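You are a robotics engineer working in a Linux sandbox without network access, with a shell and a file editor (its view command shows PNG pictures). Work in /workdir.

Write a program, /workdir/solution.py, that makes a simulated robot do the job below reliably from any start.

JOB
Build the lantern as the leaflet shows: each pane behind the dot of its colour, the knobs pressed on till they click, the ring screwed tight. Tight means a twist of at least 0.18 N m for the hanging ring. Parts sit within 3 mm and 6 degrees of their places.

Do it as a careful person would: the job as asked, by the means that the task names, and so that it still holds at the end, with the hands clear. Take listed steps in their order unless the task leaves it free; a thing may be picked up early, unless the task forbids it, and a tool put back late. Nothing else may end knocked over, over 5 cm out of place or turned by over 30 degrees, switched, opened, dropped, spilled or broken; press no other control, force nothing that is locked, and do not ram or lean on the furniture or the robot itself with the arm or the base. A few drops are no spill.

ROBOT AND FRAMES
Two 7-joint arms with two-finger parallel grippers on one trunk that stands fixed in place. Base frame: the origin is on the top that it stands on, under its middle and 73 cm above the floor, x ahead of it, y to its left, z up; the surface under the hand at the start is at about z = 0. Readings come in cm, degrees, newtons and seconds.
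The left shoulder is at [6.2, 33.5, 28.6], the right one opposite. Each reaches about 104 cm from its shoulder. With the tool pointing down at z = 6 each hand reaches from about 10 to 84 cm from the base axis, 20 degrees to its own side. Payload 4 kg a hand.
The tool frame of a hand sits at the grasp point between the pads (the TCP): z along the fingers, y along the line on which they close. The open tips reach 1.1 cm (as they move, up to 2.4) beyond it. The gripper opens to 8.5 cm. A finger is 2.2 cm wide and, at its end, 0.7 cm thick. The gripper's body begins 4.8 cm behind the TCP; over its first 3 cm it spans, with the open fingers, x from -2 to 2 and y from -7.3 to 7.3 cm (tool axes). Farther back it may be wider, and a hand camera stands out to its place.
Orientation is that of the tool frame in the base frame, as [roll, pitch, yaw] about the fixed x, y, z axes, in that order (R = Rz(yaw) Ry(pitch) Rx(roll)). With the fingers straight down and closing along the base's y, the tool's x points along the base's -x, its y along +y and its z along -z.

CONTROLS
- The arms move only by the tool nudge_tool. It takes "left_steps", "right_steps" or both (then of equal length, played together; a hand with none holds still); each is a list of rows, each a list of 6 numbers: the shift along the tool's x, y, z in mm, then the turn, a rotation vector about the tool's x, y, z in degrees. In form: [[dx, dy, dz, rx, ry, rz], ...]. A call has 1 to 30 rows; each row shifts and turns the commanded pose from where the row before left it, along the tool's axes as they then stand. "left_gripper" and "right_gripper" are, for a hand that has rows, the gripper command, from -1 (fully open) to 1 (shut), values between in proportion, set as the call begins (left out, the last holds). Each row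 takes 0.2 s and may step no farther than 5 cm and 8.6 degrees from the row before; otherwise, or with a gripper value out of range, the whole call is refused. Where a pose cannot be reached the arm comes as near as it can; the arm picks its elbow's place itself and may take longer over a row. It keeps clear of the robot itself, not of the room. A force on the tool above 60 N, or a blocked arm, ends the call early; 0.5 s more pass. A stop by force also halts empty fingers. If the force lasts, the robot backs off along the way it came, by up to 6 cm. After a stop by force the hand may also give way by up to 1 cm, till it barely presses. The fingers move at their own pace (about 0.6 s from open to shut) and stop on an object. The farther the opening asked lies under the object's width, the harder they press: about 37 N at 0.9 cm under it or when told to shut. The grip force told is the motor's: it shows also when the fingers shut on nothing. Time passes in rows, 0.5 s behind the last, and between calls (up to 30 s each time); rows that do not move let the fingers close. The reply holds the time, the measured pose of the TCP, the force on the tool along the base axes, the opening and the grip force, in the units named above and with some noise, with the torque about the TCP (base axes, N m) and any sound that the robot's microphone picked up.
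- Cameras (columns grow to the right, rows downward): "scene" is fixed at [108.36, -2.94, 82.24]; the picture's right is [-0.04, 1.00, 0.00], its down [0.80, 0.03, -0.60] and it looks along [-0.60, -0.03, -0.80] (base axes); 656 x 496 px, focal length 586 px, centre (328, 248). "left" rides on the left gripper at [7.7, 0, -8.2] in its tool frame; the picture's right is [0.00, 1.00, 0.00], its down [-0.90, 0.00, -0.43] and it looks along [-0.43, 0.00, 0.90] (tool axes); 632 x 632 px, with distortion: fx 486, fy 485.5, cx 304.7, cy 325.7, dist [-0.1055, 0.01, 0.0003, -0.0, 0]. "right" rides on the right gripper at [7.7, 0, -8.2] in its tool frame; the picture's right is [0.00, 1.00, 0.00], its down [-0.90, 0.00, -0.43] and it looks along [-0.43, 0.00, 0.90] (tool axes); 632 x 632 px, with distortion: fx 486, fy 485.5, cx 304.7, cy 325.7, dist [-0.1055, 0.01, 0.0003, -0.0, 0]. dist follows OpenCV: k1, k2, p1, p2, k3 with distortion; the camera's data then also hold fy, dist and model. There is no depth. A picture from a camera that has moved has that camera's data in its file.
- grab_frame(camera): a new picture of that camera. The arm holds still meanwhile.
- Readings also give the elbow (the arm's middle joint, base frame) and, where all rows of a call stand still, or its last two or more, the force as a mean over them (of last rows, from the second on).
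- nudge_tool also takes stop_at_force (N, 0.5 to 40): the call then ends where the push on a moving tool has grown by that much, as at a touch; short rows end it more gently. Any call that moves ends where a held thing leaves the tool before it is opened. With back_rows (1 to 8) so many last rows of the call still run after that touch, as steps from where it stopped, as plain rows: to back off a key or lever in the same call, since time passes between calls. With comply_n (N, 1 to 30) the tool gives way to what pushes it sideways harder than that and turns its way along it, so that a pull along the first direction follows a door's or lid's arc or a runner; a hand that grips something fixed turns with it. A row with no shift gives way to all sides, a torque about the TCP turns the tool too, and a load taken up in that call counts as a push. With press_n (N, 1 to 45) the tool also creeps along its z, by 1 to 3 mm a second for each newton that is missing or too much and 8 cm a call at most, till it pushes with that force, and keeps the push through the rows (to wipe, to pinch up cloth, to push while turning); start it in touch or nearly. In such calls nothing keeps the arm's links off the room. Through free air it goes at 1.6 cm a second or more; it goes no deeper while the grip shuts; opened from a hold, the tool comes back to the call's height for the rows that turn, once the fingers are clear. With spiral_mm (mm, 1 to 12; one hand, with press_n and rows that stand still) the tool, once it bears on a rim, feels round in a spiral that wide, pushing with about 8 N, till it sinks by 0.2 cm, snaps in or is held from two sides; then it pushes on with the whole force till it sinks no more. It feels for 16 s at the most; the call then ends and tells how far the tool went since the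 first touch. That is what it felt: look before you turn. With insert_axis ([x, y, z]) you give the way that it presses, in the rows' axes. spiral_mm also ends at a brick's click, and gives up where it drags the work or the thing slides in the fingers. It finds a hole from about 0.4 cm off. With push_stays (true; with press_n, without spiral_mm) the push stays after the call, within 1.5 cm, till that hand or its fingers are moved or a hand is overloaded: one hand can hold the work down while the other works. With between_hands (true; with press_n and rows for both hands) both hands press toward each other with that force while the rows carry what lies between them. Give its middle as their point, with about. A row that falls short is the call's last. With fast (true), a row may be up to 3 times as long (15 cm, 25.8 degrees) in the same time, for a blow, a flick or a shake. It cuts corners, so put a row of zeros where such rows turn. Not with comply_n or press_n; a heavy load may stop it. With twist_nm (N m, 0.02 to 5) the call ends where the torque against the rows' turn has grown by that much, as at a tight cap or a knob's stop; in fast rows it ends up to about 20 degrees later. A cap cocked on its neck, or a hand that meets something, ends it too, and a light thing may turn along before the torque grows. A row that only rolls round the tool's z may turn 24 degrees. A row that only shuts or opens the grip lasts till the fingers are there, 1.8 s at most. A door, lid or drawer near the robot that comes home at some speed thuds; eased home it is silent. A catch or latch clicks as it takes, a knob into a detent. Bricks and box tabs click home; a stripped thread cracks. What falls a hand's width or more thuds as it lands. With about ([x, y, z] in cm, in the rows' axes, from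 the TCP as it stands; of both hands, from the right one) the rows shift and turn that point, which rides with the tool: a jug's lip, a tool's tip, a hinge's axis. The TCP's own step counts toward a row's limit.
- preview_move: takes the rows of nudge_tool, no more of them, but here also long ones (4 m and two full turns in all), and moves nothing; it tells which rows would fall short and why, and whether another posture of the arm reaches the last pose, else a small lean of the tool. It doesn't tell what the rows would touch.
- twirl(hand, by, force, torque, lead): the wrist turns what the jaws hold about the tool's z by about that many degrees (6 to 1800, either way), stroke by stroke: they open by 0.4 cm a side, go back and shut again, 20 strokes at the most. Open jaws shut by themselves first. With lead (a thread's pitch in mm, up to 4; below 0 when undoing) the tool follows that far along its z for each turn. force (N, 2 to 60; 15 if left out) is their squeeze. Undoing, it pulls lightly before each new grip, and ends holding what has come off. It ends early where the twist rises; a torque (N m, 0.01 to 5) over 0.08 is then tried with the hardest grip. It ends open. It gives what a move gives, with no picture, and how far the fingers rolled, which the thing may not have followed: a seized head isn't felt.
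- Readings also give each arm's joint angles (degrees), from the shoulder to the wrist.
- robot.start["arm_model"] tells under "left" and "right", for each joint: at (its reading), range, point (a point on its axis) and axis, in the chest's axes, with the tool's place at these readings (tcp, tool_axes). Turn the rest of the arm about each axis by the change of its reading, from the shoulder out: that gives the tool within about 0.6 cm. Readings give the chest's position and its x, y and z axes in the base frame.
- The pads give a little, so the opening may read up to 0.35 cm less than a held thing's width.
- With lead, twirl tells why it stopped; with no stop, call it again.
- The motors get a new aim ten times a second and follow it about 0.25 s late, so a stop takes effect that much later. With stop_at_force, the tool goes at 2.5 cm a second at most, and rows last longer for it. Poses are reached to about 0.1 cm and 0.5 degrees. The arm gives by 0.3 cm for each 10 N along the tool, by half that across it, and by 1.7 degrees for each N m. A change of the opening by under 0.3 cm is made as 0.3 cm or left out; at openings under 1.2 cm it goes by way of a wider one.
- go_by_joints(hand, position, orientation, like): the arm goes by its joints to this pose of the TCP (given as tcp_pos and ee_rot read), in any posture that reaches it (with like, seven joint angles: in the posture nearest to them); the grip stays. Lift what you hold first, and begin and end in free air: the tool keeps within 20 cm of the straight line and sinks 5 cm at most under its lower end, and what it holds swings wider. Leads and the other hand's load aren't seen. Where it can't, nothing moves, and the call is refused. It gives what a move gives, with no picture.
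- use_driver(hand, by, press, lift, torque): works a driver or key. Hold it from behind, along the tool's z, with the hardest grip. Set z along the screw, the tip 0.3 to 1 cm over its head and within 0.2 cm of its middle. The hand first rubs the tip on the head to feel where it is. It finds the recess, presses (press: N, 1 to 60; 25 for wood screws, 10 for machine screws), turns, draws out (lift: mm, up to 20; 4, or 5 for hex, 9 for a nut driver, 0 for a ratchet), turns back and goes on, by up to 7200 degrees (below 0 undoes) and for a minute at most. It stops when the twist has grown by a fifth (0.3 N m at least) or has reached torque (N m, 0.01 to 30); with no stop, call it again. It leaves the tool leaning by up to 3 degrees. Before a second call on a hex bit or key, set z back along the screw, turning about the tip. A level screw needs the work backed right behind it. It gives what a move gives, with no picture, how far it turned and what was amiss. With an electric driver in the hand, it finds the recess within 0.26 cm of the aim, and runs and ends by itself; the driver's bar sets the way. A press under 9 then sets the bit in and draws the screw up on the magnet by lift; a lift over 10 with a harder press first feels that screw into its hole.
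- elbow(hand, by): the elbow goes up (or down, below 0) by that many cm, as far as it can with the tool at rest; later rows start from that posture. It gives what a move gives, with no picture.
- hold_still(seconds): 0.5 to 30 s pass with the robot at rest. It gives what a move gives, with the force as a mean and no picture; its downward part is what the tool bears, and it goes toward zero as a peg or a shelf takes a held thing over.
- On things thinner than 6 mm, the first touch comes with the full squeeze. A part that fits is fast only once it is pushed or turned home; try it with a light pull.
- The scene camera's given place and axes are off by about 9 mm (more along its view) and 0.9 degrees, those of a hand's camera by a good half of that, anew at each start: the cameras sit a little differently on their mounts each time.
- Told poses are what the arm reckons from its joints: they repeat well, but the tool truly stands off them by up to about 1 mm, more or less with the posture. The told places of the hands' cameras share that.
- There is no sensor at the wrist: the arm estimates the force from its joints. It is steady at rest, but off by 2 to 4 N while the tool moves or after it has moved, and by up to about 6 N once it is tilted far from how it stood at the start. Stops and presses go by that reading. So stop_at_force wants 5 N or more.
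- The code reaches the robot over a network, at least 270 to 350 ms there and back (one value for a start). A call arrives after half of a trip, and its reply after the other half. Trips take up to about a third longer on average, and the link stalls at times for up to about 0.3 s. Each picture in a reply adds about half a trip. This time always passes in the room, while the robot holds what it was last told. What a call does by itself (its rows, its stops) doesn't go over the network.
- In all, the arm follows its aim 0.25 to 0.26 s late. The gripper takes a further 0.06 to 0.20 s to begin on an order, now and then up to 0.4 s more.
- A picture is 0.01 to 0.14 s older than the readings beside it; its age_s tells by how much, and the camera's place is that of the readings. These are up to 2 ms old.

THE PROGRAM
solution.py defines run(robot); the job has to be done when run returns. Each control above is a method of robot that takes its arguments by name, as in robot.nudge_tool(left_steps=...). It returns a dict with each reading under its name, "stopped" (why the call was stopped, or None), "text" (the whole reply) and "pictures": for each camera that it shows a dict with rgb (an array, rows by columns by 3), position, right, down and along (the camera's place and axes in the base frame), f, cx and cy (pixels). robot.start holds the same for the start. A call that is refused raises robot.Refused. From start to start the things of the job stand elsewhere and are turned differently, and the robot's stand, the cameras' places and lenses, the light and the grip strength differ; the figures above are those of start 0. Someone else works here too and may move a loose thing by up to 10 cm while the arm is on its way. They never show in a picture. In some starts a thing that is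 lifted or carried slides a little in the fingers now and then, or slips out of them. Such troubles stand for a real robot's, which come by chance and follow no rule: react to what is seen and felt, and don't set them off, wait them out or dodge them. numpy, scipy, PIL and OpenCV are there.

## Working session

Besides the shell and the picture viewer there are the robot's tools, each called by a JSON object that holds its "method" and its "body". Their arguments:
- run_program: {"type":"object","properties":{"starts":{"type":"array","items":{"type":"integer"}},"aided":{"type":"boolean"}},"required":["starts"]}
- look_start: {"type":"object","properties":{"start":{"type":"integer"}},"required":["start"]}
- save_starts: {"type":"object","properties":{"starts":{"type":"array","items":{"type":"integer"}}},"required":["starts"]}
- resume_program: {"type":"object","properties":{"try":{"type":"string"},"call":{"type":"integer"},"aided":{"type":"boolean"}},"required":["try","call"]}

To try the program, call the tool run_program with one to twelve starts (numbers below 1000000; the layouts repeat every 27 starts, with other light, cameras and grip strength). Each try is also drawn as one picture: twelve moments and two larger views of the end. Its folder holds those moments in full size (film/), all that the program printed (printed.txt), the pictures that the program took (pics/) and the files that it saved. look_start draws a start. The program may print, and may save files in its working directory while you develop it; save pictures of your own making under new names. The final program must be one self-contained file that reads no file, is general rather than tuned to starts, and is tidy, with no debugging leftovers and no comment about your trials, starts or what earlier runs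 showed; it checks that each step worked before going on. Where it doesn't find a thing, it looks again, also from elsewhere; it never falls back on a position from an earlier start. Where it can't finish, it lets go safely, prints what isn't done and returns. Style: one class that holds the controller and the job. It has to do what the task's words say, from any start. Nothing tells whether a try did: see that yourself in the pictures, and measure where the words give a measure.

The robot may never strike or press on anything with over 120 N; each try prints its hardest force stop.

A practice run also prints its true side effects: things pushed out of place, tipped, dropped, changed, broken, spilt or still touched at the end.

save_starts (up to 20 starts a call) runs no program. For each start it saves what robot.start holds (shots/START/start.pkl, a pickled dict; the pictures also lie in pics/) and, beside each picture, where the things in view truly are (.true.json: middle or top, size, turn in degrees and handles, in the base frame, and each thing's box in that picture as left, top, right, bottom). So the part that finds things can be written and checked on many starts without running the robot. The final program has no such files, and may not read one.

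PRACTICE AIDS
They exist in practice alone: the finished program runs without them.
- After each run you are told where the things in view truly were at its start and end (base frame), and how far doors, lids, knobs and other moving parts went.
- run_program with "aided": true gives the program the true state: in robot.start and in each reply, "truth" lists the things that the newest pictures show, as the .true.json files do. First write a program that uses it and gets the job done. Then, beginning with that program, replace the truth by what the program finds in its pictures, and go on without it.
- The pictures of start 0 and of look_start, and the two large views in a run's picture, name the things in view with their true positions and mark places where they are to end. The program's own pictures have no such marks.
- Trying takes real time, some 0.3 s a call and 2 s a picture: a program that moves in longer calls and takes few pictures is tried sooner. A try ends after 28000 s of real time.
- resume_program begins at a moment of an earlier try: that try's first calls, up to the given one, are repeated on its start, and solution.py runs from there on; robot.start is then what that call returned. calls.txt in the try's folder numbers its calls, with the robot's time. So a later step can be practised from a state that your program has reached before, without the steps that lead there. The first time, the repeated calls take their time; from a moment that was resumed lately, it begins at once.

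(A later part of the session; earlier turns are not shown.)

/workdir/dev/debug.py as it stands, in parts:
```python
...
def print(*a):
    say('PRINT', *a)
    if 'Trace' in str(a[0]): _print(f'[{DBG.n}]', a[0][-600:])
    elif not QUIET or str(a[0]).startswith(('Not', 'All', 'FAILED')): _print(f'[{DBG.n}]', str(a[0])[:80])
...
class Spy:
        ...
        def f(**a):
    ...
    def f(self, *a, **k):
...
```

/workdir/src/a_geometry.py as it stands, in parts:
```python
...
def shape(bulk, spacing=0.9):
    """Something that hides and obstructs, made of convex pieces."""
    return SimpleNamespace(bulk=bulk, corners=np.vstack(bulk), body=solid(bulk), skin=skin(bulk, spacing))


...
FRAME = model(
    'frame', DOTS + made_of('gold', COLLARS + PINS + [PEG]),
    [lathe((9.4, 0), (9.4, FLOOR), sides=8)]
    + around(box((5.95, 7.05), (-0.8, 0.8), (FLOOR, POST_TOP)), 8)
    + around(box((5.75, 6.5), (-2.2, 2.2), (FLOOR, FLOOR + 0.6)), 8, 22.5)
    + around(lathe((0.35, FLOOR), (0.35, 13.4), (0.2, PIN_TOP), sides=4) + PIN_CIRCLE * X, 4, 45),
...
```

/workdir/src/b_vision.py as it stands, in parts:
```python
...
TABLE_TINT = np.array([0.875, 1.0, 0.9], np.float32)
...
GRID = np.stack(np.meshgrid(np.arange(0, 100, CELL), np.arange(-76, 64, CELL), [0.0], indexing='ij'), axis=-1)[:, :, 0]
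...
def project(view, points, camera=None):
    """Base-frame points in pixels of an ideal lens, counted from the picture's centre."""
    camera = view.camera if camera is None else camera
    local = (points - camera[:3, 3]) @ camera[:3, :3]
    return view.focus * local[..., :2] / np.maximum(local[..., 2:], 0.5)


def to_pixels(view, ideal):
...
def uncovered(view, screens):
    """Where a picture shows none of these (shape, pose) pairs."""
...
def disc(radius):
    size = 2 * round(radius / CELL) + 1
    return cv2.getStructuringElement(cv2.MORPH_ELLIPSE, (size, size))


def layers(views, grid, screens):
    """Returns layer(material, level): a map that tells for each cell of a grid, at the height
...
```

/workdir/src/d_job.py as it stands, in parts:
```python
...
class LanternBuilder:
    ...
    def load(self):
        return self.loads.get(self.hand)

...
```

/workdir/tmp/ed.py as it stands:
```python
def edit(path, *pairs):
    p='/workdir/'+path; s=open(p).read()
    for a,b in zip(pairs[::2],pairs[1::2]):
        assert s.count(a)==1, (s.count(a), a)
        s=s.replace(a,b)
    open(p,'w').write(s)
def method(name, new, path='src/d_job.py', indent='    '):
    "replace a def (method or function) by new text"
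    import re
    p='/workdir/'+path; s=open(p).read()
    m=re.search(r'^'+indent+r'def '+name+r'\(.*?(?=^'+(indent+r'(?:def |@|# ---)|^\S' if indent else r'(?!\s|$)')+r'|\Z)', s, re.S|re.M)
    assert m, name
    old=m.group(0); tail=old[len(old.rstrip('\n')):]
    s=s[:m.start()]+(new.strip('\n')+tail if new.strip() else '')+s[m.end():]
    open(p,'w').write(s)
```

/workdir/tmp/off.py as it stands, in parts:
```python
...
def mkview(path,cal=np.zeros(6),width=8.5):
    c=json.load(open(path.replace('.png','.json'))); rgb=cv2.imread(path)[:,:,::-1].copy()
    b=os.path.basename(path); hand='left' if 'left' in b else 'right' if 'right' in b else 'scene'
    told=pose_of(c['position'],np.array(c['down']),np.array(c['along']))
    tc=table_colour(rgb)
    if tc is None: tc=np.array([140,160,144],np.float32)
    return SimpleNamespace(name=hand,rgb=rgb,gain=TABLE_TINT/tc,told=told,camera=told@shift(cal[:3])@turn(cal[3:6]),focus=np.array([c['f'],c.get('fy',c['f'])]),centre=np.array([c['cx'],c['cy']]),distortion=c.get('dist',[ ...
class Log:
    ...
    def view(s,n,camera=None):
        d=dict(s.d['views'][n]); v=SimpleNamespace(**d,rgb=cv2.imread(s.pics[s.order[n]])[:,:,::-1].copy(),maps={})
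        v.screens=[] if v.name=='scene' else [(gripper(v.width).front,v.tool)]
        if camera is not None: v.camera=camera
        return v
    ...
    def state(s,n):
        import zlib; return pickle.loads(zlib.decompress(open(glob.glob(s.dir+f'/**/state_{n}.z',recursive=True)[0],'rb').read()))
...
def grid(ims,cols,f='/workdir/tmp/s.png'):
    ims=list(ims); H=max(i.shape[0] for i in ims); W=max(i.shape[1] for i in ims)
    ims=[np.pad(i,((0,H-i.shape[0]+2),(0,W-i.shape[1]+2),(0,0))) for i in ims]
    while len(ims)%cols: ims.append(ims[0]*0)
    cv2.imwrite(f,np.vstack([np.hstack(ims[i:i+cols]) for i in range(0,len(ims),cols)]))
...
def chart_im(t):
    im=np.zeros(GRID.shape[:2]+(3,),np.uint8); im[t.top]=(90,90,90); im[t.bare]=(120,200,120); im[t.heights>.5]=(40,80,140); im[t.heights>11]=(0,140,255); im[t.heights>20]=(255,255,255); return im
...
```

```bash
cd /workdir; grep -E "= spot|= calibrate|= survey" runs/026_start130/log.txt | head -30 | cut -c1-150; ls runs/026_start130 | head -20; cat tmp/v2.py; cat tmp/off.py
```

```text
[51]  = calibrate  left [ 0.13 -0.2   0.55  0.09  0.3   0.35] (48.11 -5.54 0.00 tilt 0.0 yaw 33.7 ax 0) [1.6s cpu, sim 115.0, real 133]
[64]  = calibrate  right [ 0.27  0.17  0.06 -0.73 -0.12  0.48] (48.13 -5.57 0.00 tilt 0.0 yaw 33.6 ax 0) [1.6s cpu, sim 155.2, real 179]
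[64]  = spot roof True (15.28 18.05 0.77 tilt 0.0 yaw 8.0 ax 146) q 0.70 [5.6s cpu, sim 155.2, real 212]
[64]  = spot candlestick True (37.57 13.88 0.78 tilt 0.0 yaw 1.8 ax 156) q 0.94 [4.5s cpu, sim 155.2, real 248]
[64]  = spot drip pan True (42.58 21.33 0.76 tilt 0.0 yaw -0.1 ax -104) q 0.80 [2.2s cpu, sim 155.2, real 265]
[64]  = spot red pane False None q 0.15 [3.8s cpu, sim 155.2, real 298]
[64]  = spot yellow pane False None q 0.25 [3.9s cpu, sim 155.2, real 341]
[64]  = spot green pane False None q 0.00 [1.4s cpu, sim 155.2, real 351]
[64]  = spot blue pane False None q 0.20 [3.1s cpu, sim 155.2, real 374]
[64]  = spot red pane False None q 0.15 [4.0s cpu, sim 155.2, real 405]
[64]  = spot yellow pane False None q 0.25 [4.0s cpu, sim 155.2, real 446]
[64]  = spot green pane False None q 0.00 [1.5s cpu, sim 155.2, real 460]
[64]  = spot blue pane False None q 0.20 [3.4s cpu, sim 155.2, real 494]
[64]  = spot crown True (23.08 39.82 -0.01 tilt 0.0 yaw 18.8 ax -65) q 0.95 [3.5s cpu, sim 155.2, real 520]
[64]  = spot smoke hood True (32.33 22.61 0.81 tilt 0.0 yaw 0.3 ax -159) q 0.88 [2.4s cpu, sim 155.2, real 543]
[64]  = spot candle True (31.08 9.59 0.80 tilt 0.0 yaw -1.5 ax -61) q 0.88 [3.8s cpu, sim 155.2, real 582]
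[64]  = spot ring True (26.81 5.38 0.81 tilt 0.0 yaw -45.8 ax -155) q 0.93 [5.0s cpu, sim 155.2, real 638]
[64]  = spot knob False None q 0.40 [2.5s cpu, sim 155.2, real 660]
[64]  = spot knob False None q 0.40 [2.5s cpu, sim 155.2, real 681]
[64]  = spot knob False None q 0.40 [2.6s cpu, sim 155.2, real 705]
[64]  = spot knob False None q 0.40 [2.5s cpu, sim 155.2, real 725]
[64] = survey   [71.6s cpu, sim 155.2, real 727]
[169]   = spot red pane False None q 0.23 [8.8s cpu, sim 405.6, real 1033]
[204]   = spot red pane False None q 0.23 [9.1s cpu, sim 474.3, real 1117]
[239]   = spot red pane False None q 0.23 [10.5s cpu, sim 547.8, real 1204]
[274]   = spot yellow pane False None q 0.18 [9.9s cpu, sim 619.6, real 1289]
[309]   = spot yellow pane False None q 0.22 [7.8s cpu, sim 689.1, real 1365]
[344]   = spot yellow pane False None q 0.11 [8.7s cpu, sim 765.8, real 1443]
[379]   = spot green pane False None q 0.17 [8.6s cpu, sim 835.1, real 1517]
[414]   = spot green pane False None q 0.13 [9.1s cpu, sim 904.2, real 1604]
calls.txt
film
film.png
log.pkl
log.txt
pics
printed.txt
solution.py
state_1009.z
state_110.z
state_133.z
state_169.z
state_204.z
state_239.z
state_274.z
state_309.z
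state_344.z
state_379.z
state_414.z
state_449.z
exec(open('/workdir/tmp/off.py').read())
L=Log(sys.argv[1]); ns=[n for n in sorted(L.d['views']) if int(sys.argv[2])<=n<=int(sys.argv[3])]; print(ns)
sz=int(sys.argv[4]) if len(sys.argv)>4 else 400
ims=[]
for n in ns[:12]:
    im=cv2.resize(L.view(n).rgb[:,:,::-1].copy(),(sz,sz),interpolation=cv2.INTER_AREA); cv2.putText(im,str(n),(3,14),0,.5,(0,0,255),1); ims.append(im)
grid(ims,min(len(ims),1300//sz))
import sys,time,json,glob,os,pickle
src=''.join(open(f).read() for f in sorted(glob.glob('/workdir/src/*.py')))
exec(compile(src,'core','exec'))
np.set_printoptions(suppress=True,linewidth=200)
KINDS = {k.name: k for k in [FRAME, ROOFED_FRAME, CANDLESTICK, PAN, CANDLE, ROOF, KNOB, CROWN, HOOD, RING, *PANES.values()]}
def mkview(path,cal=np.zeros(6),width=8.5):
    c=json.load(open(path.replace('.png','.json'))); rgb=cv2.imread(path)[:,:,::-1].copy()
    b=os.path.basename(path); hand='left' if 'left' in b else 'right' if 'right' in b else 'scene'
    told=pose_of(c['position'],np.array(c['down']),np.array(c['along']))
    tc=table_colour(rgb)
    if tc is None: tc=np.array([140,160,144],np.float32)
    return SimpleNamespace(name=hand,rgb=rgb,gain=TABLE_TINT/tc,told=told,camera=told@shift(cal[:3])@turn(cal[3:6]),focus=np.array([c['f'],c.get('fy',c['f'])]),centre=np.array([c['cx'],c['cy']]),distortion=c.get('dist',[0]*5),maps={},screens=[] if hand=='scene' else [(gripper(width).front,told@inverse(CAMERA_MOUNT))])
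class Log:
    def __init__(s,run):
        s.dir=glob.glob(f'/workdir/runs/{run}*')[0]; s.d=pickle.load(open(glob.glob(s.dir+'/**/log.pkl',recursive=True)[0],'rb')); s.fits=s.d['fits']; s.table=s.d['table']
        s.pics={int(os.path.basename(f).split('_')[0]):f for f in glob.glob(s.dir+'/pics/*.png') if not os.path.basename(f).startswith('000')}
        s.order=dict(zip(sorted(s.d['views']),sorted(s.pics)))
    def view(s,n,camera=None):
        d=dict(s.d['views'][n]); v=SimpleNamespace(**d,rgb=cv2.imread(s.pics[s.order[n]])[:,:,::-1].copy(),maps={})
        v.screens=[] if v.name=='scene' else [(gripper(v.width).front,v.tool)]
        if camera is not None: v.camera=camera
        return v
    def fit(s,i):
        f=SimpleNamespace(**s.fits[i]); f.views=[s.view(n,c) for n,c in f.views]; f.kind=KINDS[f.kind]; f.screens=[(KINDS.get(k,HOLDER),p) for k,p in f.screens if k]; return f
    def state(s,n):
        import zlib; return pickle.loads(zlib.decompress(open(glob.glob(s.dir+f'/**/state_{n}.z',recursive=True)[0],'rb').read()))
def draw(view,items,screens=[],sc=1,crop=None,mat=None,tag=None):
    im=view.rgb[:,:,::-1].copy() if mat is None else cv2.cvtColor(likeness(view,mat),cv2.COLOR_GRAY2BGR)
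    x0=y0=0
    if crop:
        c=to_pixels(view,project(view,carry(items[0][1],items[0][0].points)))
        if crop=='auto': crop=int(np.clip((c.max(0)-c.min(0)).max()*1.3+20,60,632)); sc=sc/crop
        c=(c.min(0)+c.max(0))/2
        x0,y0=np.clip(c-crop/2,0,632-crop).astype(int); im=im[y0:y0+crop,x0:x0+crop]
    im=cv2.resize(im,None,fx=sc,fy=sc,interpolation=cv2.INTER_CUBIC)
    for kind,pose in items:
        m=match_edges(view,kind,pose,.12,[x for x in screens if x[1] is not pose]); px=to_pixels(view,project(view,carry(pose,m.points)))
        for p,w in zip(px,m.borne):
            cv2.circle(im,tuple((((p-[x0,y0]+.5)*sc-.5)*8).astype(int)),8 if sc>1.2 else 4,(255,255,0) if w>.5 else (255,0,255),-1,cv2.LINE_AA,3)
    if tag: cv2.putText(im,str(tag),(3,14),0,.5,(0,0,255),1)
    return im
def grid(ims,cols,f='/workdir/tmp/s.png'):
    ims=list(ims); H=max(i.shape[0] for i in ims); W=max(i.shape[1] for i in ims)
    ims=[np.pad(i,((0,H-i.shape[0]+2),(0,W-i.shape[1]+2),(0,0))) for i in ims]
    while len(ims)%cols: ims.append(ims[0]*0)
    cv2.imwrite(f,np.vstack([np.hstack(ims[i:i+cols]) for i in range(0,len(ims),cols)]))
def desc(T): return 'None' if T is None else f"{T[:3,3].round(2)} tilt {tilt(T):.1f} yaw {bearing(T[:3,0]):.1f} ax {bearing(T[:3,2]):.0f}"
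def chart_im(t):
    im=np.zeros(GRID.shape[:2]+(3,),np.uint8); im[t.top]=(90,90,90); im[t.bare]=(120,200,120); im[t.heights>.5]=(40,80,140); im[t.heights>11]=(0,140,255); im[t.heights>20]=(255,255,255); return im
if os.path.exists('/workdir/tmp/s.png'): os.remove('/workdir/tmp/s.png')
```

View /workdir/runs/026_start130/film.png

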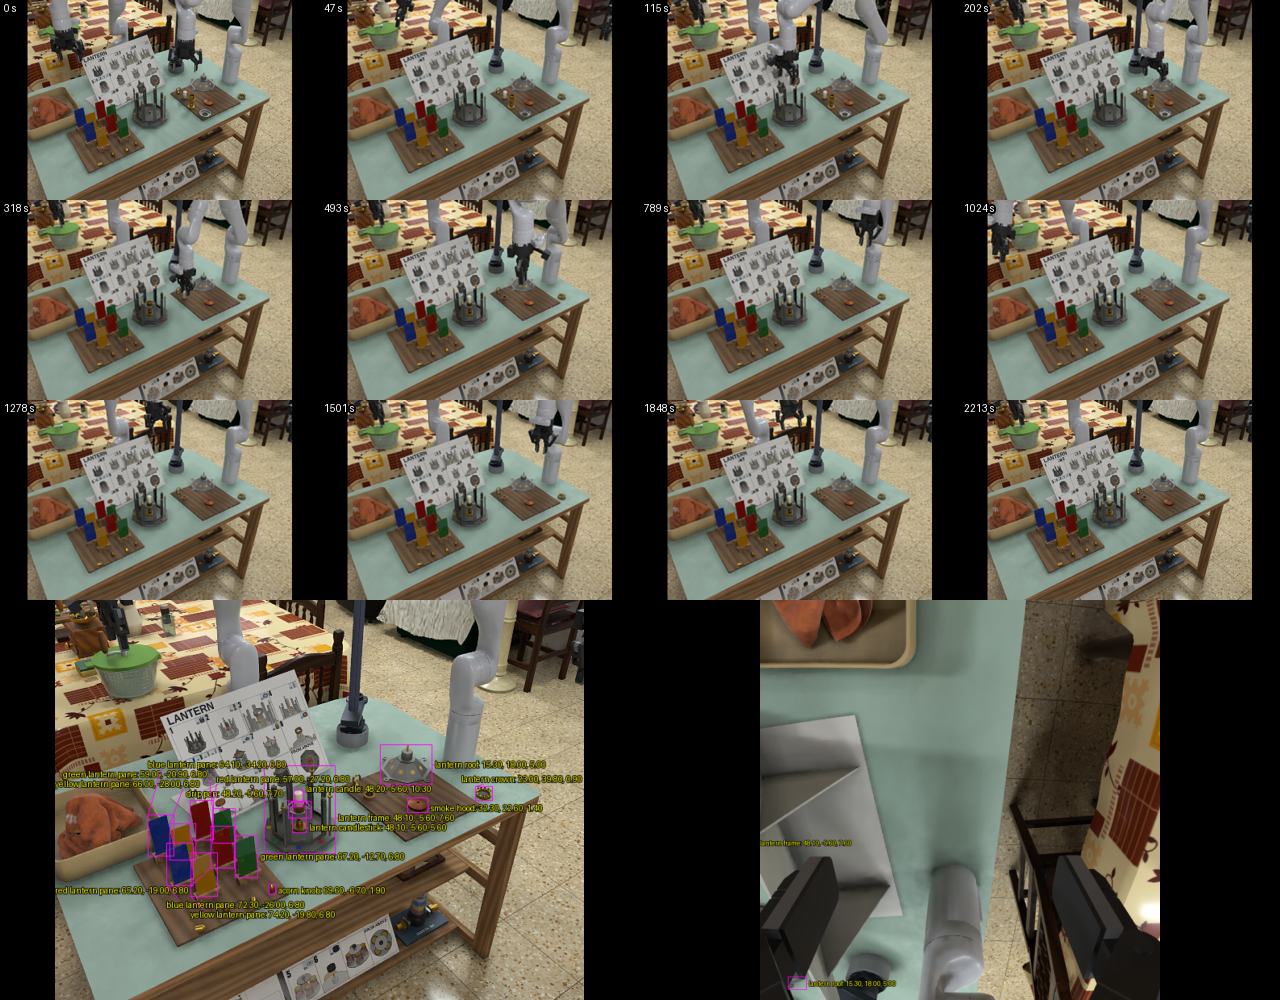

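```bash
cd /workdir && cat > tmp/t20.py <<'EOF'
exec(open('/workdir/tmp/off.py').read())
L=Log(sys.argv[1])
st=L.state(min(int(f.split('_')[-1][:-2]) for f in glob.glob(L.dir+'/state_*.z')))
ns=sorted(L.d['views']); k=len(st['d']['lookouts'])
views=[L.view(n) for n in ns[:k+1]]
for v in views: v.camera=v.told@st['d']['mounts'][v.name]
lay=layers(views,GRID,[(FRAME,st['frame']['pose'])])
ims=[chart_im(st['d']['table'])]+[cv2.cvtColor((255*lay(m,l)).astype(np.uint8),cv2.COLOR_GRAY2BGR) for m,l in (('wood',2),('table',0))]
ims+=[cv2.resize(v.rgb[:,:,::-1],(350,350)) for v in views[-6:]]
for v in views: print(v.name,(TABLE_TINT/v.gain).round(0))
grid(ims,3)
EOF
python3 tmp/t20.py 026_start130
```

```text
scene [141. 158. 144.]
right [140. 160. 144.]
right [140. 160. 144.]
right [140. 160. 144.]
right [140. 160. 144.]
right [140. 160. 144.]
right [140. 160. 144.]
right [140. 160. 144.]
right [140. 160. 144.]
right [140. 160. 144.]
right [140. 160. 144.]
right [140. 160. 144.]
right [140. 160. 144.]
left [124. 142. 134.]
left [131. 150. 141.]
left [143. 162. 153.]
left [139. 159. 150.]
left [128. 146. 137.]
```

View /workdir/tmp/s.png

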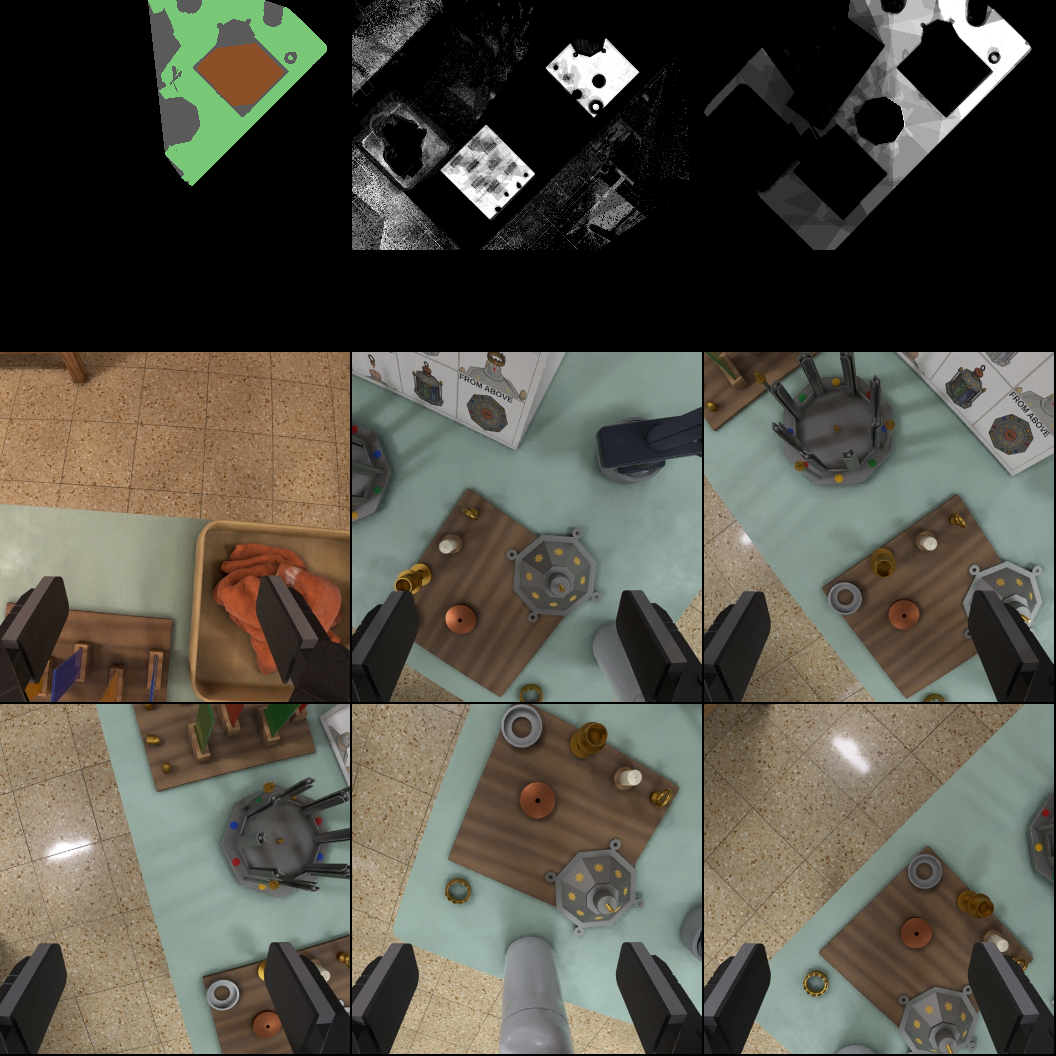

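```bash
cd /workdir && ls shots | wc -l; ls shots | tr '\n' ' '; cat > tmp/t21.py <<'EOF'
exec(open('/workdir/tmp/off.py').read())
rows=[]
for d in sorted(glob.glob('/workdir/runs/0[12]*')):
    f=glob.glob(d+'/log.pkl')
    if not f: continue
    try: v=pickle.load(open(f[0],'rb'))['views']
    except Exception as e: continue
    for cam in ('scene','left','right'):
        g=[TABLE_TINT/x['gain'] for x in v.values() if x['name']==cam]
        if g:
            c=np.median(g,axis=0); rows.append((os.path.basename(d),cam,c[0]/c[1],c[2]/c[1],c[1]))
seen={}
for r in rows: seen[(r[0].split('_')[1],r[1])]=r
rows=list(seen.values())
a=np.array([r[2:] for r in rows]); print(len(a), a.mean(0), a.std(0), a.min(0), a.max(0))
l=np.log(a[:,:2]); print('warm',(l[:,0]-l[:,1]).mean(),(l[:,0]-l[:,1]).std(),'green',(l.sum(1)).mean(),l.sum(1).std())
for r in sorted(rows,key=lambda r:r[2])[:4]+sorted(rows,key=lambda r:r[2])[-6:]+sorted(rows,key=lambda r:r[4])[:4]: print(r[0],r[1],np.round(r[2:],3))
L=Log('026_start130'); ns=sorted(L.d['views']); im=L.view(ns[12]).rgb; c=im[300:400,150:300].reshape(-1,3).mean(0); print(c,c/c[1])
EOF
python3 tmp/t21.py
```

```text
40
0 1 10 11 12 13 14 15 16 17 18 19 2 20 21 22 23 24 25 26 27 28 29 3 30 31 32 33 34 35 36 37 38 39 4 5 6 7 8 9 222 [  0.87920797   0.89943457 159.66891   ] [ 0.0236633   0.01947814 10.677904  ] [  0.7732558    0.84177214 134.        ] [  0.93333334   0.9767442  199.        ]
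warm -0.022878105 0.045408532 green -0.2353236 0.018704105
024_start113 right [  0.773   0.977 172.   ]
023_start66 left [  0.788   0.959 160.   ]
023_start56 left [  0.818   0.956 159.   ]
020_start21 right [  0.819   0.928 146.5  ]
010_start2 right [  0.925   0.875 160.   ]
020_start23 left [  0.926   0.862 156.   ]
019_start54 scene [  0.929   0.914 140.   ]
023_start11 scene [  0.931   0.855 159.   ]
024_start111 scene [  0.932   0.864 177.   ]
012_start5 scene [  0.933   0.9   150.   ]
023_start55 left [  0.896   0.881 134.   ]
020_start15 left [  0.85    0.908 136.5  ]
015_start39 right [  0.87    0.899 138.   ]
022_start12 right [  0.849   0.914 139.   ]
[159.46866667 161.54753333 139.4754    ] [0.98713155 1.         0.86337066]
```

{"method": "save_starts", "body": {"starts": [1000,1001,1002,1003,1004,1005,1006,1007,1008,1009,1010,1011,1012,1013,1014,1015,1016,1017,1018,1019]}}

```text
shots/1000: start.pkl, pics/000_scene.true.json, pics/000_right.true.json, pics/000_left.true.json
shots/1001: start.pkl, pics/000_scene.true.json, pics/000_right.true.json, pics/000_left.true.json
shots/1002: start.pkl, pics/000_scene.true.json, pics/000_right.true.json, pics/000_left.true.json
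shots/1003: start.pkl, pics/000_scene.true.json, pics/000_right.true.json, pics/000_left.true.json
shots/1004: start.pkl, pics/000_scene.true.json, pics/000_right.true.json, pics/000_left.true.json
shots/1005: start.pkl, pics/000_scene.true.json, pics/000_right.true.json, pics/000_left.true.json
shots/1006: start.pkl, pics/000_scene.true.json, pics/000_right.true.json, pics/000_left.true.json
shots/1007: start.pkl, pics/000_scene.true.json, pics/000_right.true.json, pics/000_left.true.json
shots/1008: start.pkl, pics/000_scene.true.json, pics/000_right.true.json, pics/000_left.true.json
shots/1009: start.pkl, pics/000_scene.true.json, pics/000_right.true.json, pics/000_left.true.json
shots/1010: start.pkl, pics/000_scene.true.json, pics/000_right.true.json, pics/000_left.true.json
shots/1011: start.pkl, pics/000_scene.true.json, pics/000_right.true.json, pics/000_left.true.json
shots/1012: start.pkl, pics/000_scene.true.json, pics/000_right.true.json, pics/000_left.true.json
shots/1013: start.pkl, pics/000_scene.true.json, pics/000_right.true.json, pics/000_left.true.json
shots/1014: start.pkl, pics/000_scene.true.json, pics/000_right.true.json, pics/000_left.true.json
shots/1015: start.pkl, pics/000_scene.true.json, pics/000_right.true.json, pics/000_left.true.json
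shots/1016: start.pkl, pics/000_scene.true.json, pics/000_right.true.json, pics/000_left.true.json
shots/1017: start.pkl, pics/000_scene.true.json, pics/000_right.true.json, pics/000_left.true.json
shots/1018: start.pkl, pics/000_scene.true.json, pics/000_right.true.json, pics/000_left.true.json
shots/1019: start.pkl, pics/000_scene.true.json, pics/000_right.true.json, pics/000_left.true.json
```

```bash
cd /workdir; df -h . | tail -1; du -sh shots runs; ls shots/1000 shots/1000/pics; for r in runs/026_*; do echo $r $(grep -c "= push_home" $r/log.txt) $(grep "= twist_borne" $r/log.txt | awk '{print $4}' | tr '\n' ' ') "| leant:" $(grep -c "leant" $r/log.txt) "| thud:" $(grep TEXT $r/log.txt | grep -c thud) "| click:" $(grep TEXT $r/log.txt | grep -cE "snap|click"); done
```

```text
/dev/vda        252G  5.7G   76G   7% /
296M	shots
3.8G	runs
shots/1000:
pics
start.pkl

shots/1000/pics:
000_left.json
000_left.png
000_left.true.json
000_right.json
000_right.png
000_right.true.json
000_scene.json
000_scene.png
000_scene.true.json
runs/026_start123 4 0.04 0.29 0.47 | leant: 0 | thud: 0 | click: 4
runs/026_start124 4 0.49 0.42 | leant: 0 | thud: 0 | click: 4
runs/026_start125 4 0.03 0.55 0.44 | leant: 0 | thud: 0 | click: 4
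runs/026_start126 4 0.37 0.57 | leant: 0 | thud: 0 | click: 4
runs/026_start127 4 0.40 0.53 | leant: 0 | thud: 0 | click: 4
runs/026_start128 4 0.49 0.46 | leant: 0 | thud: 0 | click: 4
runs/026_start129 4 0.00 0.02 0.26 0.47 | leant: 0 | thud: 0 | click: 4
runs/026_start130 0 | leant: 0 | thud: 0 | click: 0
runs/026_start131 4 0.29 0.32 | leant: 0 | thud: 0 | click: 4
runs/026_start132 4 0.28 0.28 | leant: 0 | thud: 0 | click: 4
runs/026_start133 4 0.50 0.46 | leant: 0 | thud: 0 | click: 4
runs/026_start148 4 0.02 0.34 0.56 | leant: 0 | thud: 1 | click: 4
```

{"method": "save_starts", "body": {"starts": [1020,1021,1022,1023,1024,1025,1026,1027,1028,1029,1030,1031,1032,1033,1034,1035,1036,1037,1038,1039]}}

```text
shots/1020: start.pkl, pics/000_scene.true.json, pics/000_right.true.json, pics/000_left.true.json
shots/1021: start.pkl, pics/000_scene.true.json, pics/000_right.true.json, pics/000_left.true.json
shots/1022: start.pkl, pics/000_scene.true.json, pics/000_right.true.json, pics/000_left.true.json
shots/1023: start.pkl, pics/000_scene.true.json, pics/000_right.true.json, pics/000_left.true.json
shots/1024: start.pkl, pics/000_scene.true.json, pics/000_right.true.json, pics/000_left.true.json
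shots/1025: start.pkl, pics/000_scene.true.json, pics/000_right.true.json, pics/000_left.true.json
shots/1026: start.pkl, pics/000_scene.true.json, pics/000_right.true.json, pics/000_left.true.json
shots/1027: start.pkl, pics/000_scene.true.json, pics/000_right.true.json, pics/000_left.true.json
shots/1028: start.pkl, pics/000_scene.true.json, pics/000_right.true.json, pics/000_left.true.json
shots/1029: start.pkl, pics/000_scene.true.json, pics/000_right.true.json, pics/000_left.true.json
shots/1030: start.pkl, pics/000_scene.true.json, pics/000_right.true.json, pics/000_left.true.json
shots/1031: start.pkl, pics/000_scene.true.json, pics/000_right.true.json, pics/000_left.true.json
shots/1032: start.pkl, pics/000_scene.true.json, pics/000_right.true.json, pics/000_left.true.json
shots/1033: start.pkl, pics/000_scene.true.json, pics/000_right.true.json, pics/000_left.true.json
shots/1034: start.pkl, pics/000_scene.true.json, pics/000_right.true.json, pics/000_left.true.json
shots/1035: start.pkl, pics/000_scene.true.json, pics/000_right.true.json, pics/000_left.true.json
shots/1036: start.pkl, pics/000_scene.true.json, pics/000_right.true.json, pics/000_left.true.json
shots/1037: start.pkl, pics/000_scene.true.json, pics/000_right.true.json, pics/000_left.true.json
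shots/1038: start.pkl, pics/000_scene.true.json, pics/000_right.true.json, pics/000_left.true.json
shots/1039: start.pkl, pics/000_scene.true.json, pics/000_right.true.json, pics/000_left.true.json
```

{"method": "save_starts", "body": {"starts": [1040,1041,1042,1043,1044,1045,1046,1047,1048,1049,1050,1051,1052,1053,1054,1055,1056,1057,1058,1059]}}

```text
shots/1040: start.pkl, pics/000_scene.true.json, pics/000_right.true.json, pics/000_left.true.json
shots/1041: start.pkl, pics/000_scene.true.json, pics/000_right.true.json, pics/000_left.true.json
shots/1042: start.pkl, pics/000_scene.true.json, pics/000_right.true.json, pics/000_left.true.json
shots/1043: start.pkl, pics/000_scene.true.json, pics/000_right.true.json, pics/000_left.true.json
shots/1044: start.pkl, pics/000_scene.true.json, pics/000_right.true.json, pics/000_left.true.json
shots/1045: start.pkl, pics/000_scene.true.json, pics/000_right.true.json, pics/000_left.true.json
shots/1046: start.pkl, pics/000_scene.true.json, pics/000_right.true.json, pics/000_left.true.json
shots/1047: start.pkl, pics/000_scene.true.json, pics/000_right.true.json, pics/000_left.true.json
shots/1048: start.pkl, pics/000_scene.true.json, pics/000_right.true.json, pics/000_left.true.json
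shots/1049: start.pkl, pics/000_scene.true.json, pics/000_right.true.json, pics/000_left.true.json
shots/1050: start.pkl, pics/000_scene.true.json, pics/000_right.true.json, pics/000_left.true.json
shots/1051: start.pkl, pics/000_scene.true.json, pics/000_right.true.json, pics/000_left.true.json
shots/1052: start.pkl, pics/000_scene.true.json, pics/000_right.true.json, pics/000_left.true.json
shots/1053: start.pkl, pics/000_scene.true.json, pics/000_right.true.json, pics/000_left.true.json
shots/1054: start.pkl, pics/000_scene.true.json, pics/000_right.true.json, pics/000_left.true.json
shots/1055: start.pkl, pics/000_scene.true.json, pics/000_right.true.json, pics/000_left.true.json
shots/1056: start.pkl, pics/000_scene.true.json, pics/000_right.true.json, pics/000_left.true.json
shots/1057: start.pkl, pics/000_scene.true.json, pics/000_right.true.json, pics/000_left.true.json
shots/1058: start.pkl, pics/000_scene.true.json, pics/000_right.true.json, pics/000_left.true.json
shots/1059: start.pkl, pics/000_scene.true.json, pics/000_right.true.json, pics/000_left.true.json
```

{"method": "save_starts", "body": {"starts": [1060,1061,1062,1063,1064,1065,1066,1067,1068,1069,1070,1071,1072,1073,1074,1075,1076,1077,1078,1079]}}

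```text
shots/1060: start.pkl, pics/000_scene.true.json, pics/000_right.true.json, pics/000_left.true.json
shots/1061: start.pkl, pics/000_scene.true.json, pics/000_right.true.json, pics/000_left.true.json
shots/1062: start.pkl, pics/000_scene.true.json, pics/000_right.true.json, pics/000_left.true.json
shots/1063: start.pkl, pics/000_scene.true.json, pics/000_right.true.json, pics/000_left.true.json
shots/1064: start.pkl, pics/000_scene.true.json, pics/000_right.true.json, pics/000_left.true.json
shots/1065: start.pkl, pics/000_scene.true.json, pics/000_right.true.json, pics/000_left.true.json
shots/1066: start.pkl, pics/000_scene.true.json, pics/000_right.true.json, pics/000_left.true.json
shots/1067: start.pkl, pics/000_scene.true.json, pics/000_right.true.json, pics/000_left.true.json
shots/1068: start.pkl, pics/000_scene.true.json, pics/000_right.true.json, pics/000_left.true.json
shots/1069: start.pkl, pics/000_scene.true.json, pics/000_right.true.json, pics/000_left.true.json
shots/1070: start.pkl, pics/000_scene.true.json, pics/000_right.true.json, pics/000_left.true.json
shots/1071: start.pkl, pics/000_scene.true.json, pics/000_right.true.json, pics/000_left.true.json
shots/1072: start.pkl, pics/000_scene.true.json, pics/000_right.true.json, pics/000_left.true.json
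shots/1073: start.pkl, pics/000_scene.true.json, pics/000_right.true.json, pics/000_left.true.json
shots/1074: start.pkl, pics/000_scene.true.json, pics/000_right.true.json, pics/000_left.true.json
shots/1075: start.pkl, pics/000_scene.true.json, pics/000_right.true.json, pics/000_left.true.json
shots/1076: start.pkl, pics/000_scene.true.json, pics/000_right.true.json, pics/000_left.true.json
shots/1077: start.pkl, pics/000_scene.true.json, pics/000_right.true.json, pics/000_left.true.json
shots/1078: start.pkl, pics/000_scene.true.json, pics/000_right.true.json, pics/000_left.true.json
shots/1079: start.pkl, pics/000_scene.true.json, pics/000_right.true.json, pics/000_left.true.json
```

{"method": "save_starts", "body": {"starts": [1080,1081,1082,1083,1084,1085,1086,1087,1088,1089,1090,1091,1092,1093,1094,1095,1096,130,113,66]}}

```text
shots/1080: start.pkl, pics/000_scene.true.json, pics/000_right.true.json, pics/000_left.true.json
shots/1081: start.pkl, pics/000_scene.true.json, pics/000_right.true.json, pics/000_left.true.json
shots/1082: start.pkl, pics/000_scene.true.json, pics/000_right.true.json, pics/000_left.true.json
shots/1083: start.pkl, pics/000_scene.true.json, pics/000_right.true.json, pics/000_left.true.json
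shots/1084: start.pkl, pics/000_scene.true.json, pics/000_right.true.json, pics/000_left.true.json
shots/1085: start.pkl, pics/000_scene.true.json, pics/000_right.true.json, pics/000_left.true.json
shots/1086: start.pkl, pics/000_scene.true.json, pics/000_right.true.json, pics/000_left.true.json
shots/1087: start.pkl, pics/000_scene.true.json, pics/000_right.true.json, pics/000_left.true.json
shots/1088: start.pkl, pics/000_scene.true.json, pics/000_right.true.json, pics/000_left.true.json
shots/1089: start.pkl, pics/000_scene.true.json, pics/000_right.true.json, pics/000_left.true.json
shots/1090: start.pkl, pics/000_scene.true.json, pics/000_right.true.json, pics/000_left.true.json
shots/1091: start.pkl, pics/000_scene.true.json, pics/000_right.true.json, pics/000_left.true.json
shots/1092: start.pkl, pics/000_scene.true.json, pics/000_right.true.json, pics/000_left.true.json
shots/1093: start.pkl, pics/000_scene.true.json, pics/000_right.true.json, pics/000_left.true.json
shots/1094: start.pkl, pics/000_scene.true.json, pics/000_right.true.json, pics/000_left.true.json
shots/1095: start.pkl, pics/000_scene.true.json, pics/000_right.true.json, pics/000_left.true.json
shots/1096: start.pkl, pics/000_scene.true.json, pics/000_right.true.json, pics/000_left.true.json
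shots/130: start.pkl, pics/000_scene.true.json, pics/000_right.true.json, pics/000_left.true.json
shots/113: start.pkl, pics/000_scene.true.json, pics/000_right.true.json, pics/000_left.true.json
shots/66: start.pkl, pics/000_scene.true.json, pics/000_right.true.json, pics/000_left.true.json
```

```bash
cd /workdir; cat > tmp/t22.py <<'EOF'
exec(open('/workdir/tmp/off.py').read())
# reference table colour of each start picture, from the bare cells of a good run's chart for the same layout
bare={}
for d in sorted(glob.glob('/workdir/runs/02[0-6]_*')):
    n=int(d.split('start')[1]); f=glob.glob(d+'/log.pkl')
    if f and n!=130: bare[n%27]=cv2.erode(pickle.load(open(f[0],'rb'))['table'].bare.astype(np.uint8),disc(2))>0
print(len(bare))
ref={}
for d in sorted(glob.glob('/workdir/shots/*'),key=lambda d:int(d.split('/')[-1])):
    n=int(d.split('/')[-1])
    if n%27 not in bare: continue
    for cam in ('scene','left','right'):
        v=mkview(f'{d}/pics/000_{cam}.png'); px=to_pixels(v,project(v,GRID[bare[n%27]])).round().astype(int)
        ok=np.all((px>3)&(px<np.array(v.rgb.shape[1::-1])-4),axis=1); px=px[ok]; px=px[uncovered(v,[])[px[:,1],px[:,0]]>0]
        bl=cv2.blur(v.rgb.astype(np.float32),(5,5)); c=np.median(bl[px[:,1],px[:,0]],axis=0)
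        noise=1.48*np.median(np.abs((v.rgb-bl)[px[:,1],px[:,0]]),axis=0)
        ref[n,cam]=(c,noise.mean(),len(px))
pickle.dump(ref,open('/workdir/tmp/ref.pkl','wb'))
rows=[(k,np.log(c[0]/c[1]),np.log(c[2]/c[1]),c[1],s,m) for k,(c,s,m) in ref.items()]
for i,name in ((1,'r'),(2,'b'),(3,'g'),(4,'noise'),(5,'n')):
    rs=sorted(rows,key=lambda r:r[i]); print(name,np.round(np.percentile([r[i] for r in rs],[0,1,5,25,50,75,95,99,100]),3))
    for r in rs[:4]+rs[-4:]: print('   ',r[0],np.round(r[1:],3))
EOF
python3 tmp/t22.py
```

```text
27
r [-0.269 -0.201 -0.166 -0.137 -0.121 -0.106 -0.078 -0.044 -0.009]
    (1064, 'left') [  -0.269   -0.021  193.52     0.75  3073.   ]
    (1057, 'left') [  -0.262   -0.032  186.36     0.77  4081.   ]
    (113, 'right') [  -0.253   -0.021  196.96     1.539 3707.   ]
    (66, 'left') [  -0.233   -0.037  202.96     1.677 4629.   ]
    (1066, 'right') [  -0.032   -0.156  124.7      1.973 6524.   ]
    (1035, 'scene') [   -0.03     -0.161   158.2       1.125 14320.   ]
    (1014, 'scene') [   -0.01     -0.143   159.56      2.013 17160.   ]
    (130, 'right') [  -0.009   -0.144  166.94     1.894 3808.   ]
b [-0.176 -0.161 -0.142 -0.118 -0.103 -0.09  -0.069 -0.046 -0.021]
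    (1092, 'scene') [   -0.07     -0.176   163.96      1.598 15605.   ]
    (1061, 'scene') [   -0.115    -0.164   161.64      2.98  16214.   ]
    (1017, 'left') [  -0.098   -0.164  163.4      0.75  4173.   ]
    (1070, 'right') [  -0.146   -0.163  176.16     0.77  5649.   ]
    (66, 'left') [  -0.233   -0.037  202.96     1.677 4629.   ]
    (1057, 'left') [  -0.262   -0.032  186.36     0.77  4081.   ]
    (113, 'right') [  -0.253   -0.021  196.96     1.539 3707.   ]
    (1064, 'left') [  -0.269   -0.021  193.52     0.75  3073.   ]
g [116.68  139.015 143.757 158.52  167.12  178.98  196.091 205.953 217.52 ]
    (1040, 'scene') [   -0.174    -0.074   116.68      2.289 11861.   ]
    (1066, 'right') [  -0.032   -0.156  124.7      1.973 6524.   ]
    (1010, 'right') [  -0.12    -0.118  130.92     1.184 6579.   ]
    (1062, 'scene') [   -0.095    -0.126   137.76      2.013 15494.   ]
    (12, 'left') [  -0.128   -0.104  209.16     1.737 3811.   ]
    (1031, 'scene') [   -0.108    -0.135   211.04      2.348 16602.   ]
    (1030, 'left') [  -0.082   -0.131  211.56     1.737 4204.   ]
    (25, 'left') [  -0.109   -0.119  217.52     0.77  4694.   ]
noise [0.651 0.691 0.77  1.085 1.549 2.013 2.725 3.078 3.887]
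    (1092, 'right') [  -0.139   -0.104  151.3      0.651 3564.   ]
    (1005, 'left') [  -0.117   -0.104  154.4      0.671 3259.   ]
    (1018, 'left') [  -0.115   -0.109  159.64     0.671 3304.   ]
    (1072, 'right') [  -0.116   -0.117  205.24     0.671 4297.   ]
    (32, 'scene') [   -0.127    -0.098   164.32      3.157 15865.   ]
    (1079, 'scene') [   -0.106    -0.156   162.68      3.177 15225.   ]
    (7, 'scene') [   -0.074    -0.14    143.76      3.256 15989.   ]
    (1003, 'scene') [   -0.101    -0.115   143.7       3.887 15506.   ]
n [ 1307.    2235.18  2839.15  4145.75  5615.   13838.75 16279.85 17157.72 17807.  ]
    (31, 'left') [  -0.104   -0.107  183.04     1.184 1307.   ]
    (1090, 'left') [  -0.134   -0.089  173.56     2.151 1349.   ]
    (1003, 'left') [  -0.124   -0.113  173.2      0.868 1506.   ]
    (1060, 'left') [  -0.102   -0.114  176.24     1.638 2122.   ]
    (1055, 'scene') [   -0.081    -0.132   169.36      1.598 17190.   ]
    (1041, 'scene') [   -0.144    -0.091   158.16      1.48  17346.   ]
    (2, 'scene') [   -0.09     -0.135   155.64      2.269 17675.   ]
    (15, 'scene') [   -0.093    -0.119   150.4       2.368 17807.   ]
```

```bash
cd /workdir && cat > tmp/t23.py <<'EOF'
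exec(open('/workdir/tmp/off.py').read())
ref=pickle.load(open('/workdir/tmp/ref.pkl','rb'))
rows=[]
for (n,cam),(c,s,m) in ref.items():
    im=cv2.imread(f'shots/{n}/pics/000_{cam}.png'); g=cv2.cvtColor(im,cv2.COLOR_BGR2GRAY).astype(np.float32)
    a=cv2.GaussianBlur(g,(0,0),0.7); b=cv2.GaussianBlur(g,(0,0),2.0)
    ga=np.hypot(*np.gradient(a)); gb=np.hypot(*np.gradient(b)); sharp=np.percentile(ga,99.5)/np.percentile(gb,99.5)
    rows.append((n,cam,sharp,g.mean(),(im.max(2)>250).mean(),np.percentile(g,1), np.log(c[0]/c[1])+np.log(c[2]/c[1])))
for i,name in ((2,'sharp'),(3,'mean'),(4,'sat'),(5,'black'),(6,'green')):
    rs=sorted([r for r in rows if r[1]!='scene' or i==6],key=lambda r:r[i]); print(name,np.round(np.percentile([r[i] for r in rs],[0,1,5,25,50,75,95,99,100]),3),[r[:2] for r in rs[:3]+rs[-3:]])
ims=[]
for n,cam in [(1064,'left'),(1066,'right'),(1014,'scene'),(1040,'scene'),(1035,'scene'),(130,'right'),(1070,'right'),(1010,'right'),(1030,'left')]:
    im=cv2.resize(cv2.imread(f'shots/{n}/pics/000_{cam}.png'),(400,380),interpolation=cv2.INTER_AREA); cv2.putText(im,f'{n} {cam}',(3,14),0,.5,(0,0,255),1); ims.append(im)
grid(ims,3)
EOF
python3 tmp/t23.py
```

```text
sharp [1.425 1.478 1.523 1.686 1.81  1.924 2.122 2.196 2.219] [(1001, 'right'), (1004, 'right'), (1030, 'right'), (1010, 'right'), (1044, 'right'), (1074, 'left')]
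mean [ 85.197  95.491 101.474 111.715 118.793 125.846 134.021 142.482 154.331] [(1066, 'right'), (1030, 'right'), (1010, 'right'), (1022, 'right'), (1063, 'left'), (1030, 'left')]
sat [0.    0.    0.    0.    0.    0.002 0.003 0.015 0.031] [(0, 'left'), (2, 'left'), (7, 'left'), (1022, 'right'), (1063, 'left'), (1030, 'left')]
black [16. 19. 22. 25. 28. 30. 35. 37. 42.] [(1044, 'right'), (1066, 'right'), (1010, 'right'), (1092, 'left'), (25, 'left'), (1030, 'left')]
green [-0.309 -0.284 -0.26  -0.239 -0.225 -0.212 -0.192 -0.179 -0.152] [(1070, 'right'), (1057, 'left'), (1064, 'left'), (5, 'scene'), (1014, 'scene'), (130, 'right')]
```

View /workdir/tmp/s.png

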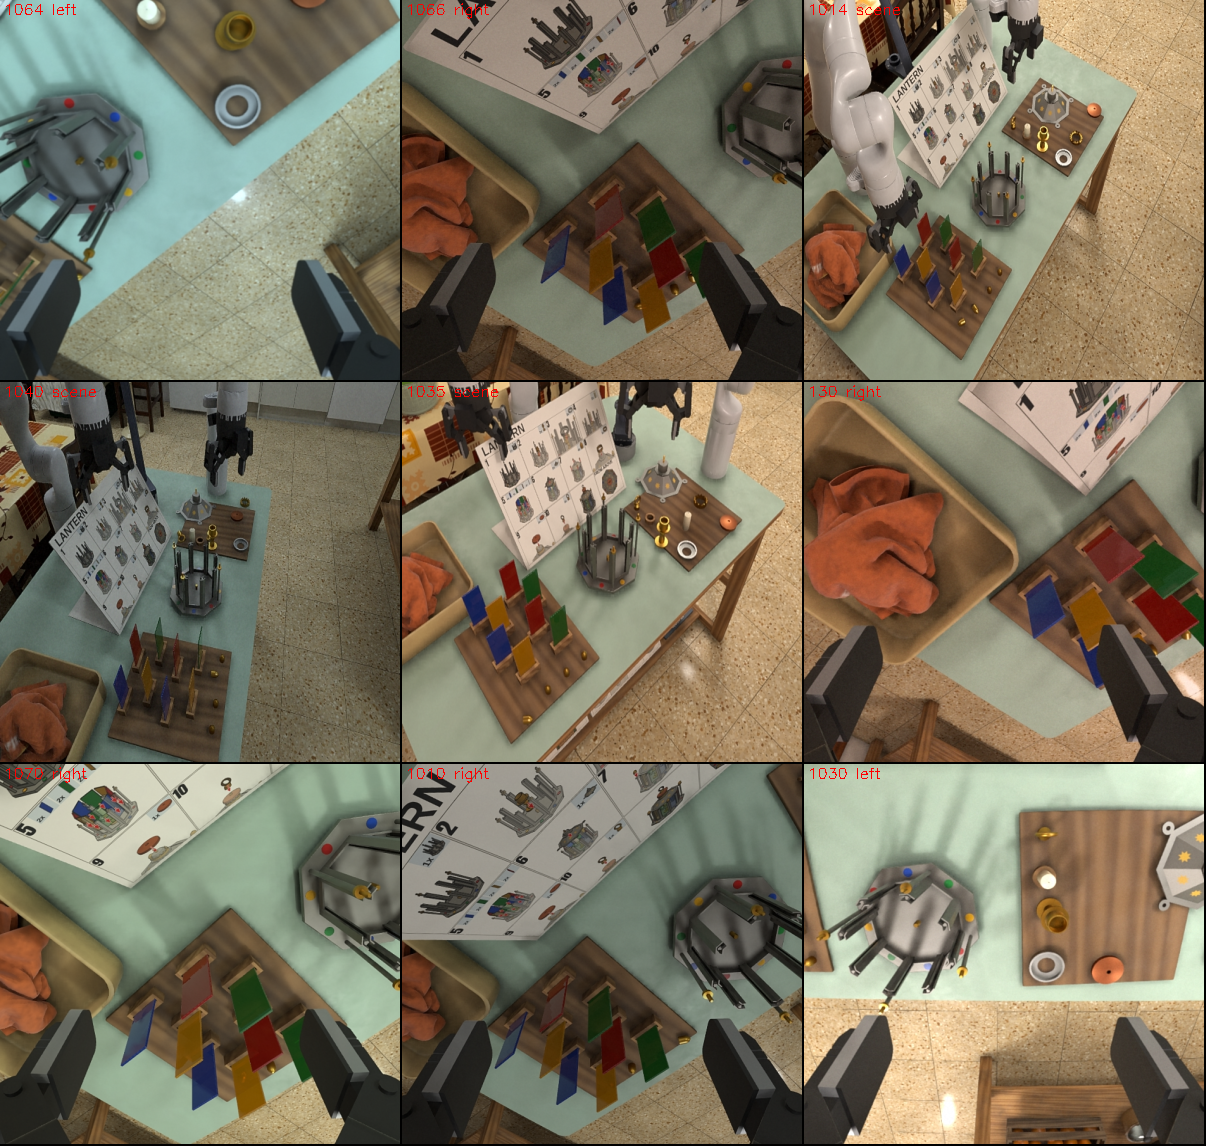

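```bash
cd /workdir && cat > tmp/e27.py <<'EOF'
exec(open('/workdir/tmp/ed.py').read())
method('table_colour','''
def table_colour(rgb, expected=None):
    """The colour of the mint table top in a picture, or None if little of it shows. Unless told what
    to expect of the camera, it takes the least red of the large pale areas for the table."""
    pixels = cv2.blur(rgb, (7, 7))[::4, ::4].reshape(-1, 3).astype(np.float32) + 1
    hues, light = pixels / pixels[:, 1:2], pixels[:, 1]
    if expected is None:
        pale = (hues[:, 0] > 0.62) & (np.abs(hues[:, 2] - 0.92) < 0.2) & (light > 0.8 * light.mean())
        guess = np.median(pixels[np.argsort(hues[:, 0] + 9 * ~pale)[:len(pixels) // 14]], axis=0)
        return np.median(pixels[pale & (np.abs(hues - guess / guess[1]).max(axis=1) < 0.06)], axis=0)
    mint = (np.abs(hues - expected / expected[1]).max(axis=1) < 0.06) & (light > 0.55 * expected[1])
    return np.median(pixels[mint], axis=0) if mint.mean() > 0.08 else None
''','src/b_vision.py','')
EOF
python3 tmp/e27.py; cat > tmp/t24.py <<'EOF'
exec(open('/workdir/tmp/off.py').read())
ref=pickle.load(open('/workdir/tmp/ref.pkl','rb'))
rng=np.random.default_rng(0); E=[]
for (n,cam),(c,s,m) in ref.items():
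    rgb=cv2.imread(f'shots/{n}/pics/000_{cam}.png')[:,:,::-1].copy()
    for k in range(4):
        g=np.ones(3)
        if k:
            w=rng.uniform(-.22,.22); g=np.exp([w+rng.normal()*.03,0,-.55*w+rng.normal()*.03])*TABLE_TINT/c*c[1]*rng.uniform(.6,1.15)
        im=(rgb*g).clip(0,255).astype(np.uint8); e=table_colour(im); t=np.minimum(c*g,255)
        px=cv2.blur(im,(7,7))[::4,::4].reshape(-1,3)+1.; share=(np.abs(px/px[:,1:2]-t/t[1]).max(1)<.06).mean()
        E.append((np.abs(e/e[1]-t/t[1]).max(),e[1]/t[1],share,n,cam,k))
for i in range(3):
    E.sort(key=lambda e:e[i]); print(np.round(np.percentile([e[i] for e in E],[0,1,50,99,100]),3),[e[3:] for e in E[:3]+E[-3:]])
EOF
python3 tmp/t24.py
```

```text
[0.    0.001 0.005 0.033 0.044] [(11, 'right', 1), (1025, 'right', 3), (1067, 'scene', 1), (1082, 'scene', 1), (1090, 'scene', 1), (1014, 'scene', 3)]
[0.87  0.886 0.981 1.071 1.114] [(1086, 'right', 1), (1086, 'right', 2), (1086, 'right', 0), (1061, 'scene', 1), (1061, 'scene', 3), (1061, 'scene', 0)]
[0.124 0.158 0.29  0.408 0.468] [(1031, 'right', 2), (1031, 'right', 3), (1031, 'right', 1), (1087, 'right', 2), (10, 'right', 1), (1000, 'right', 2)]
```

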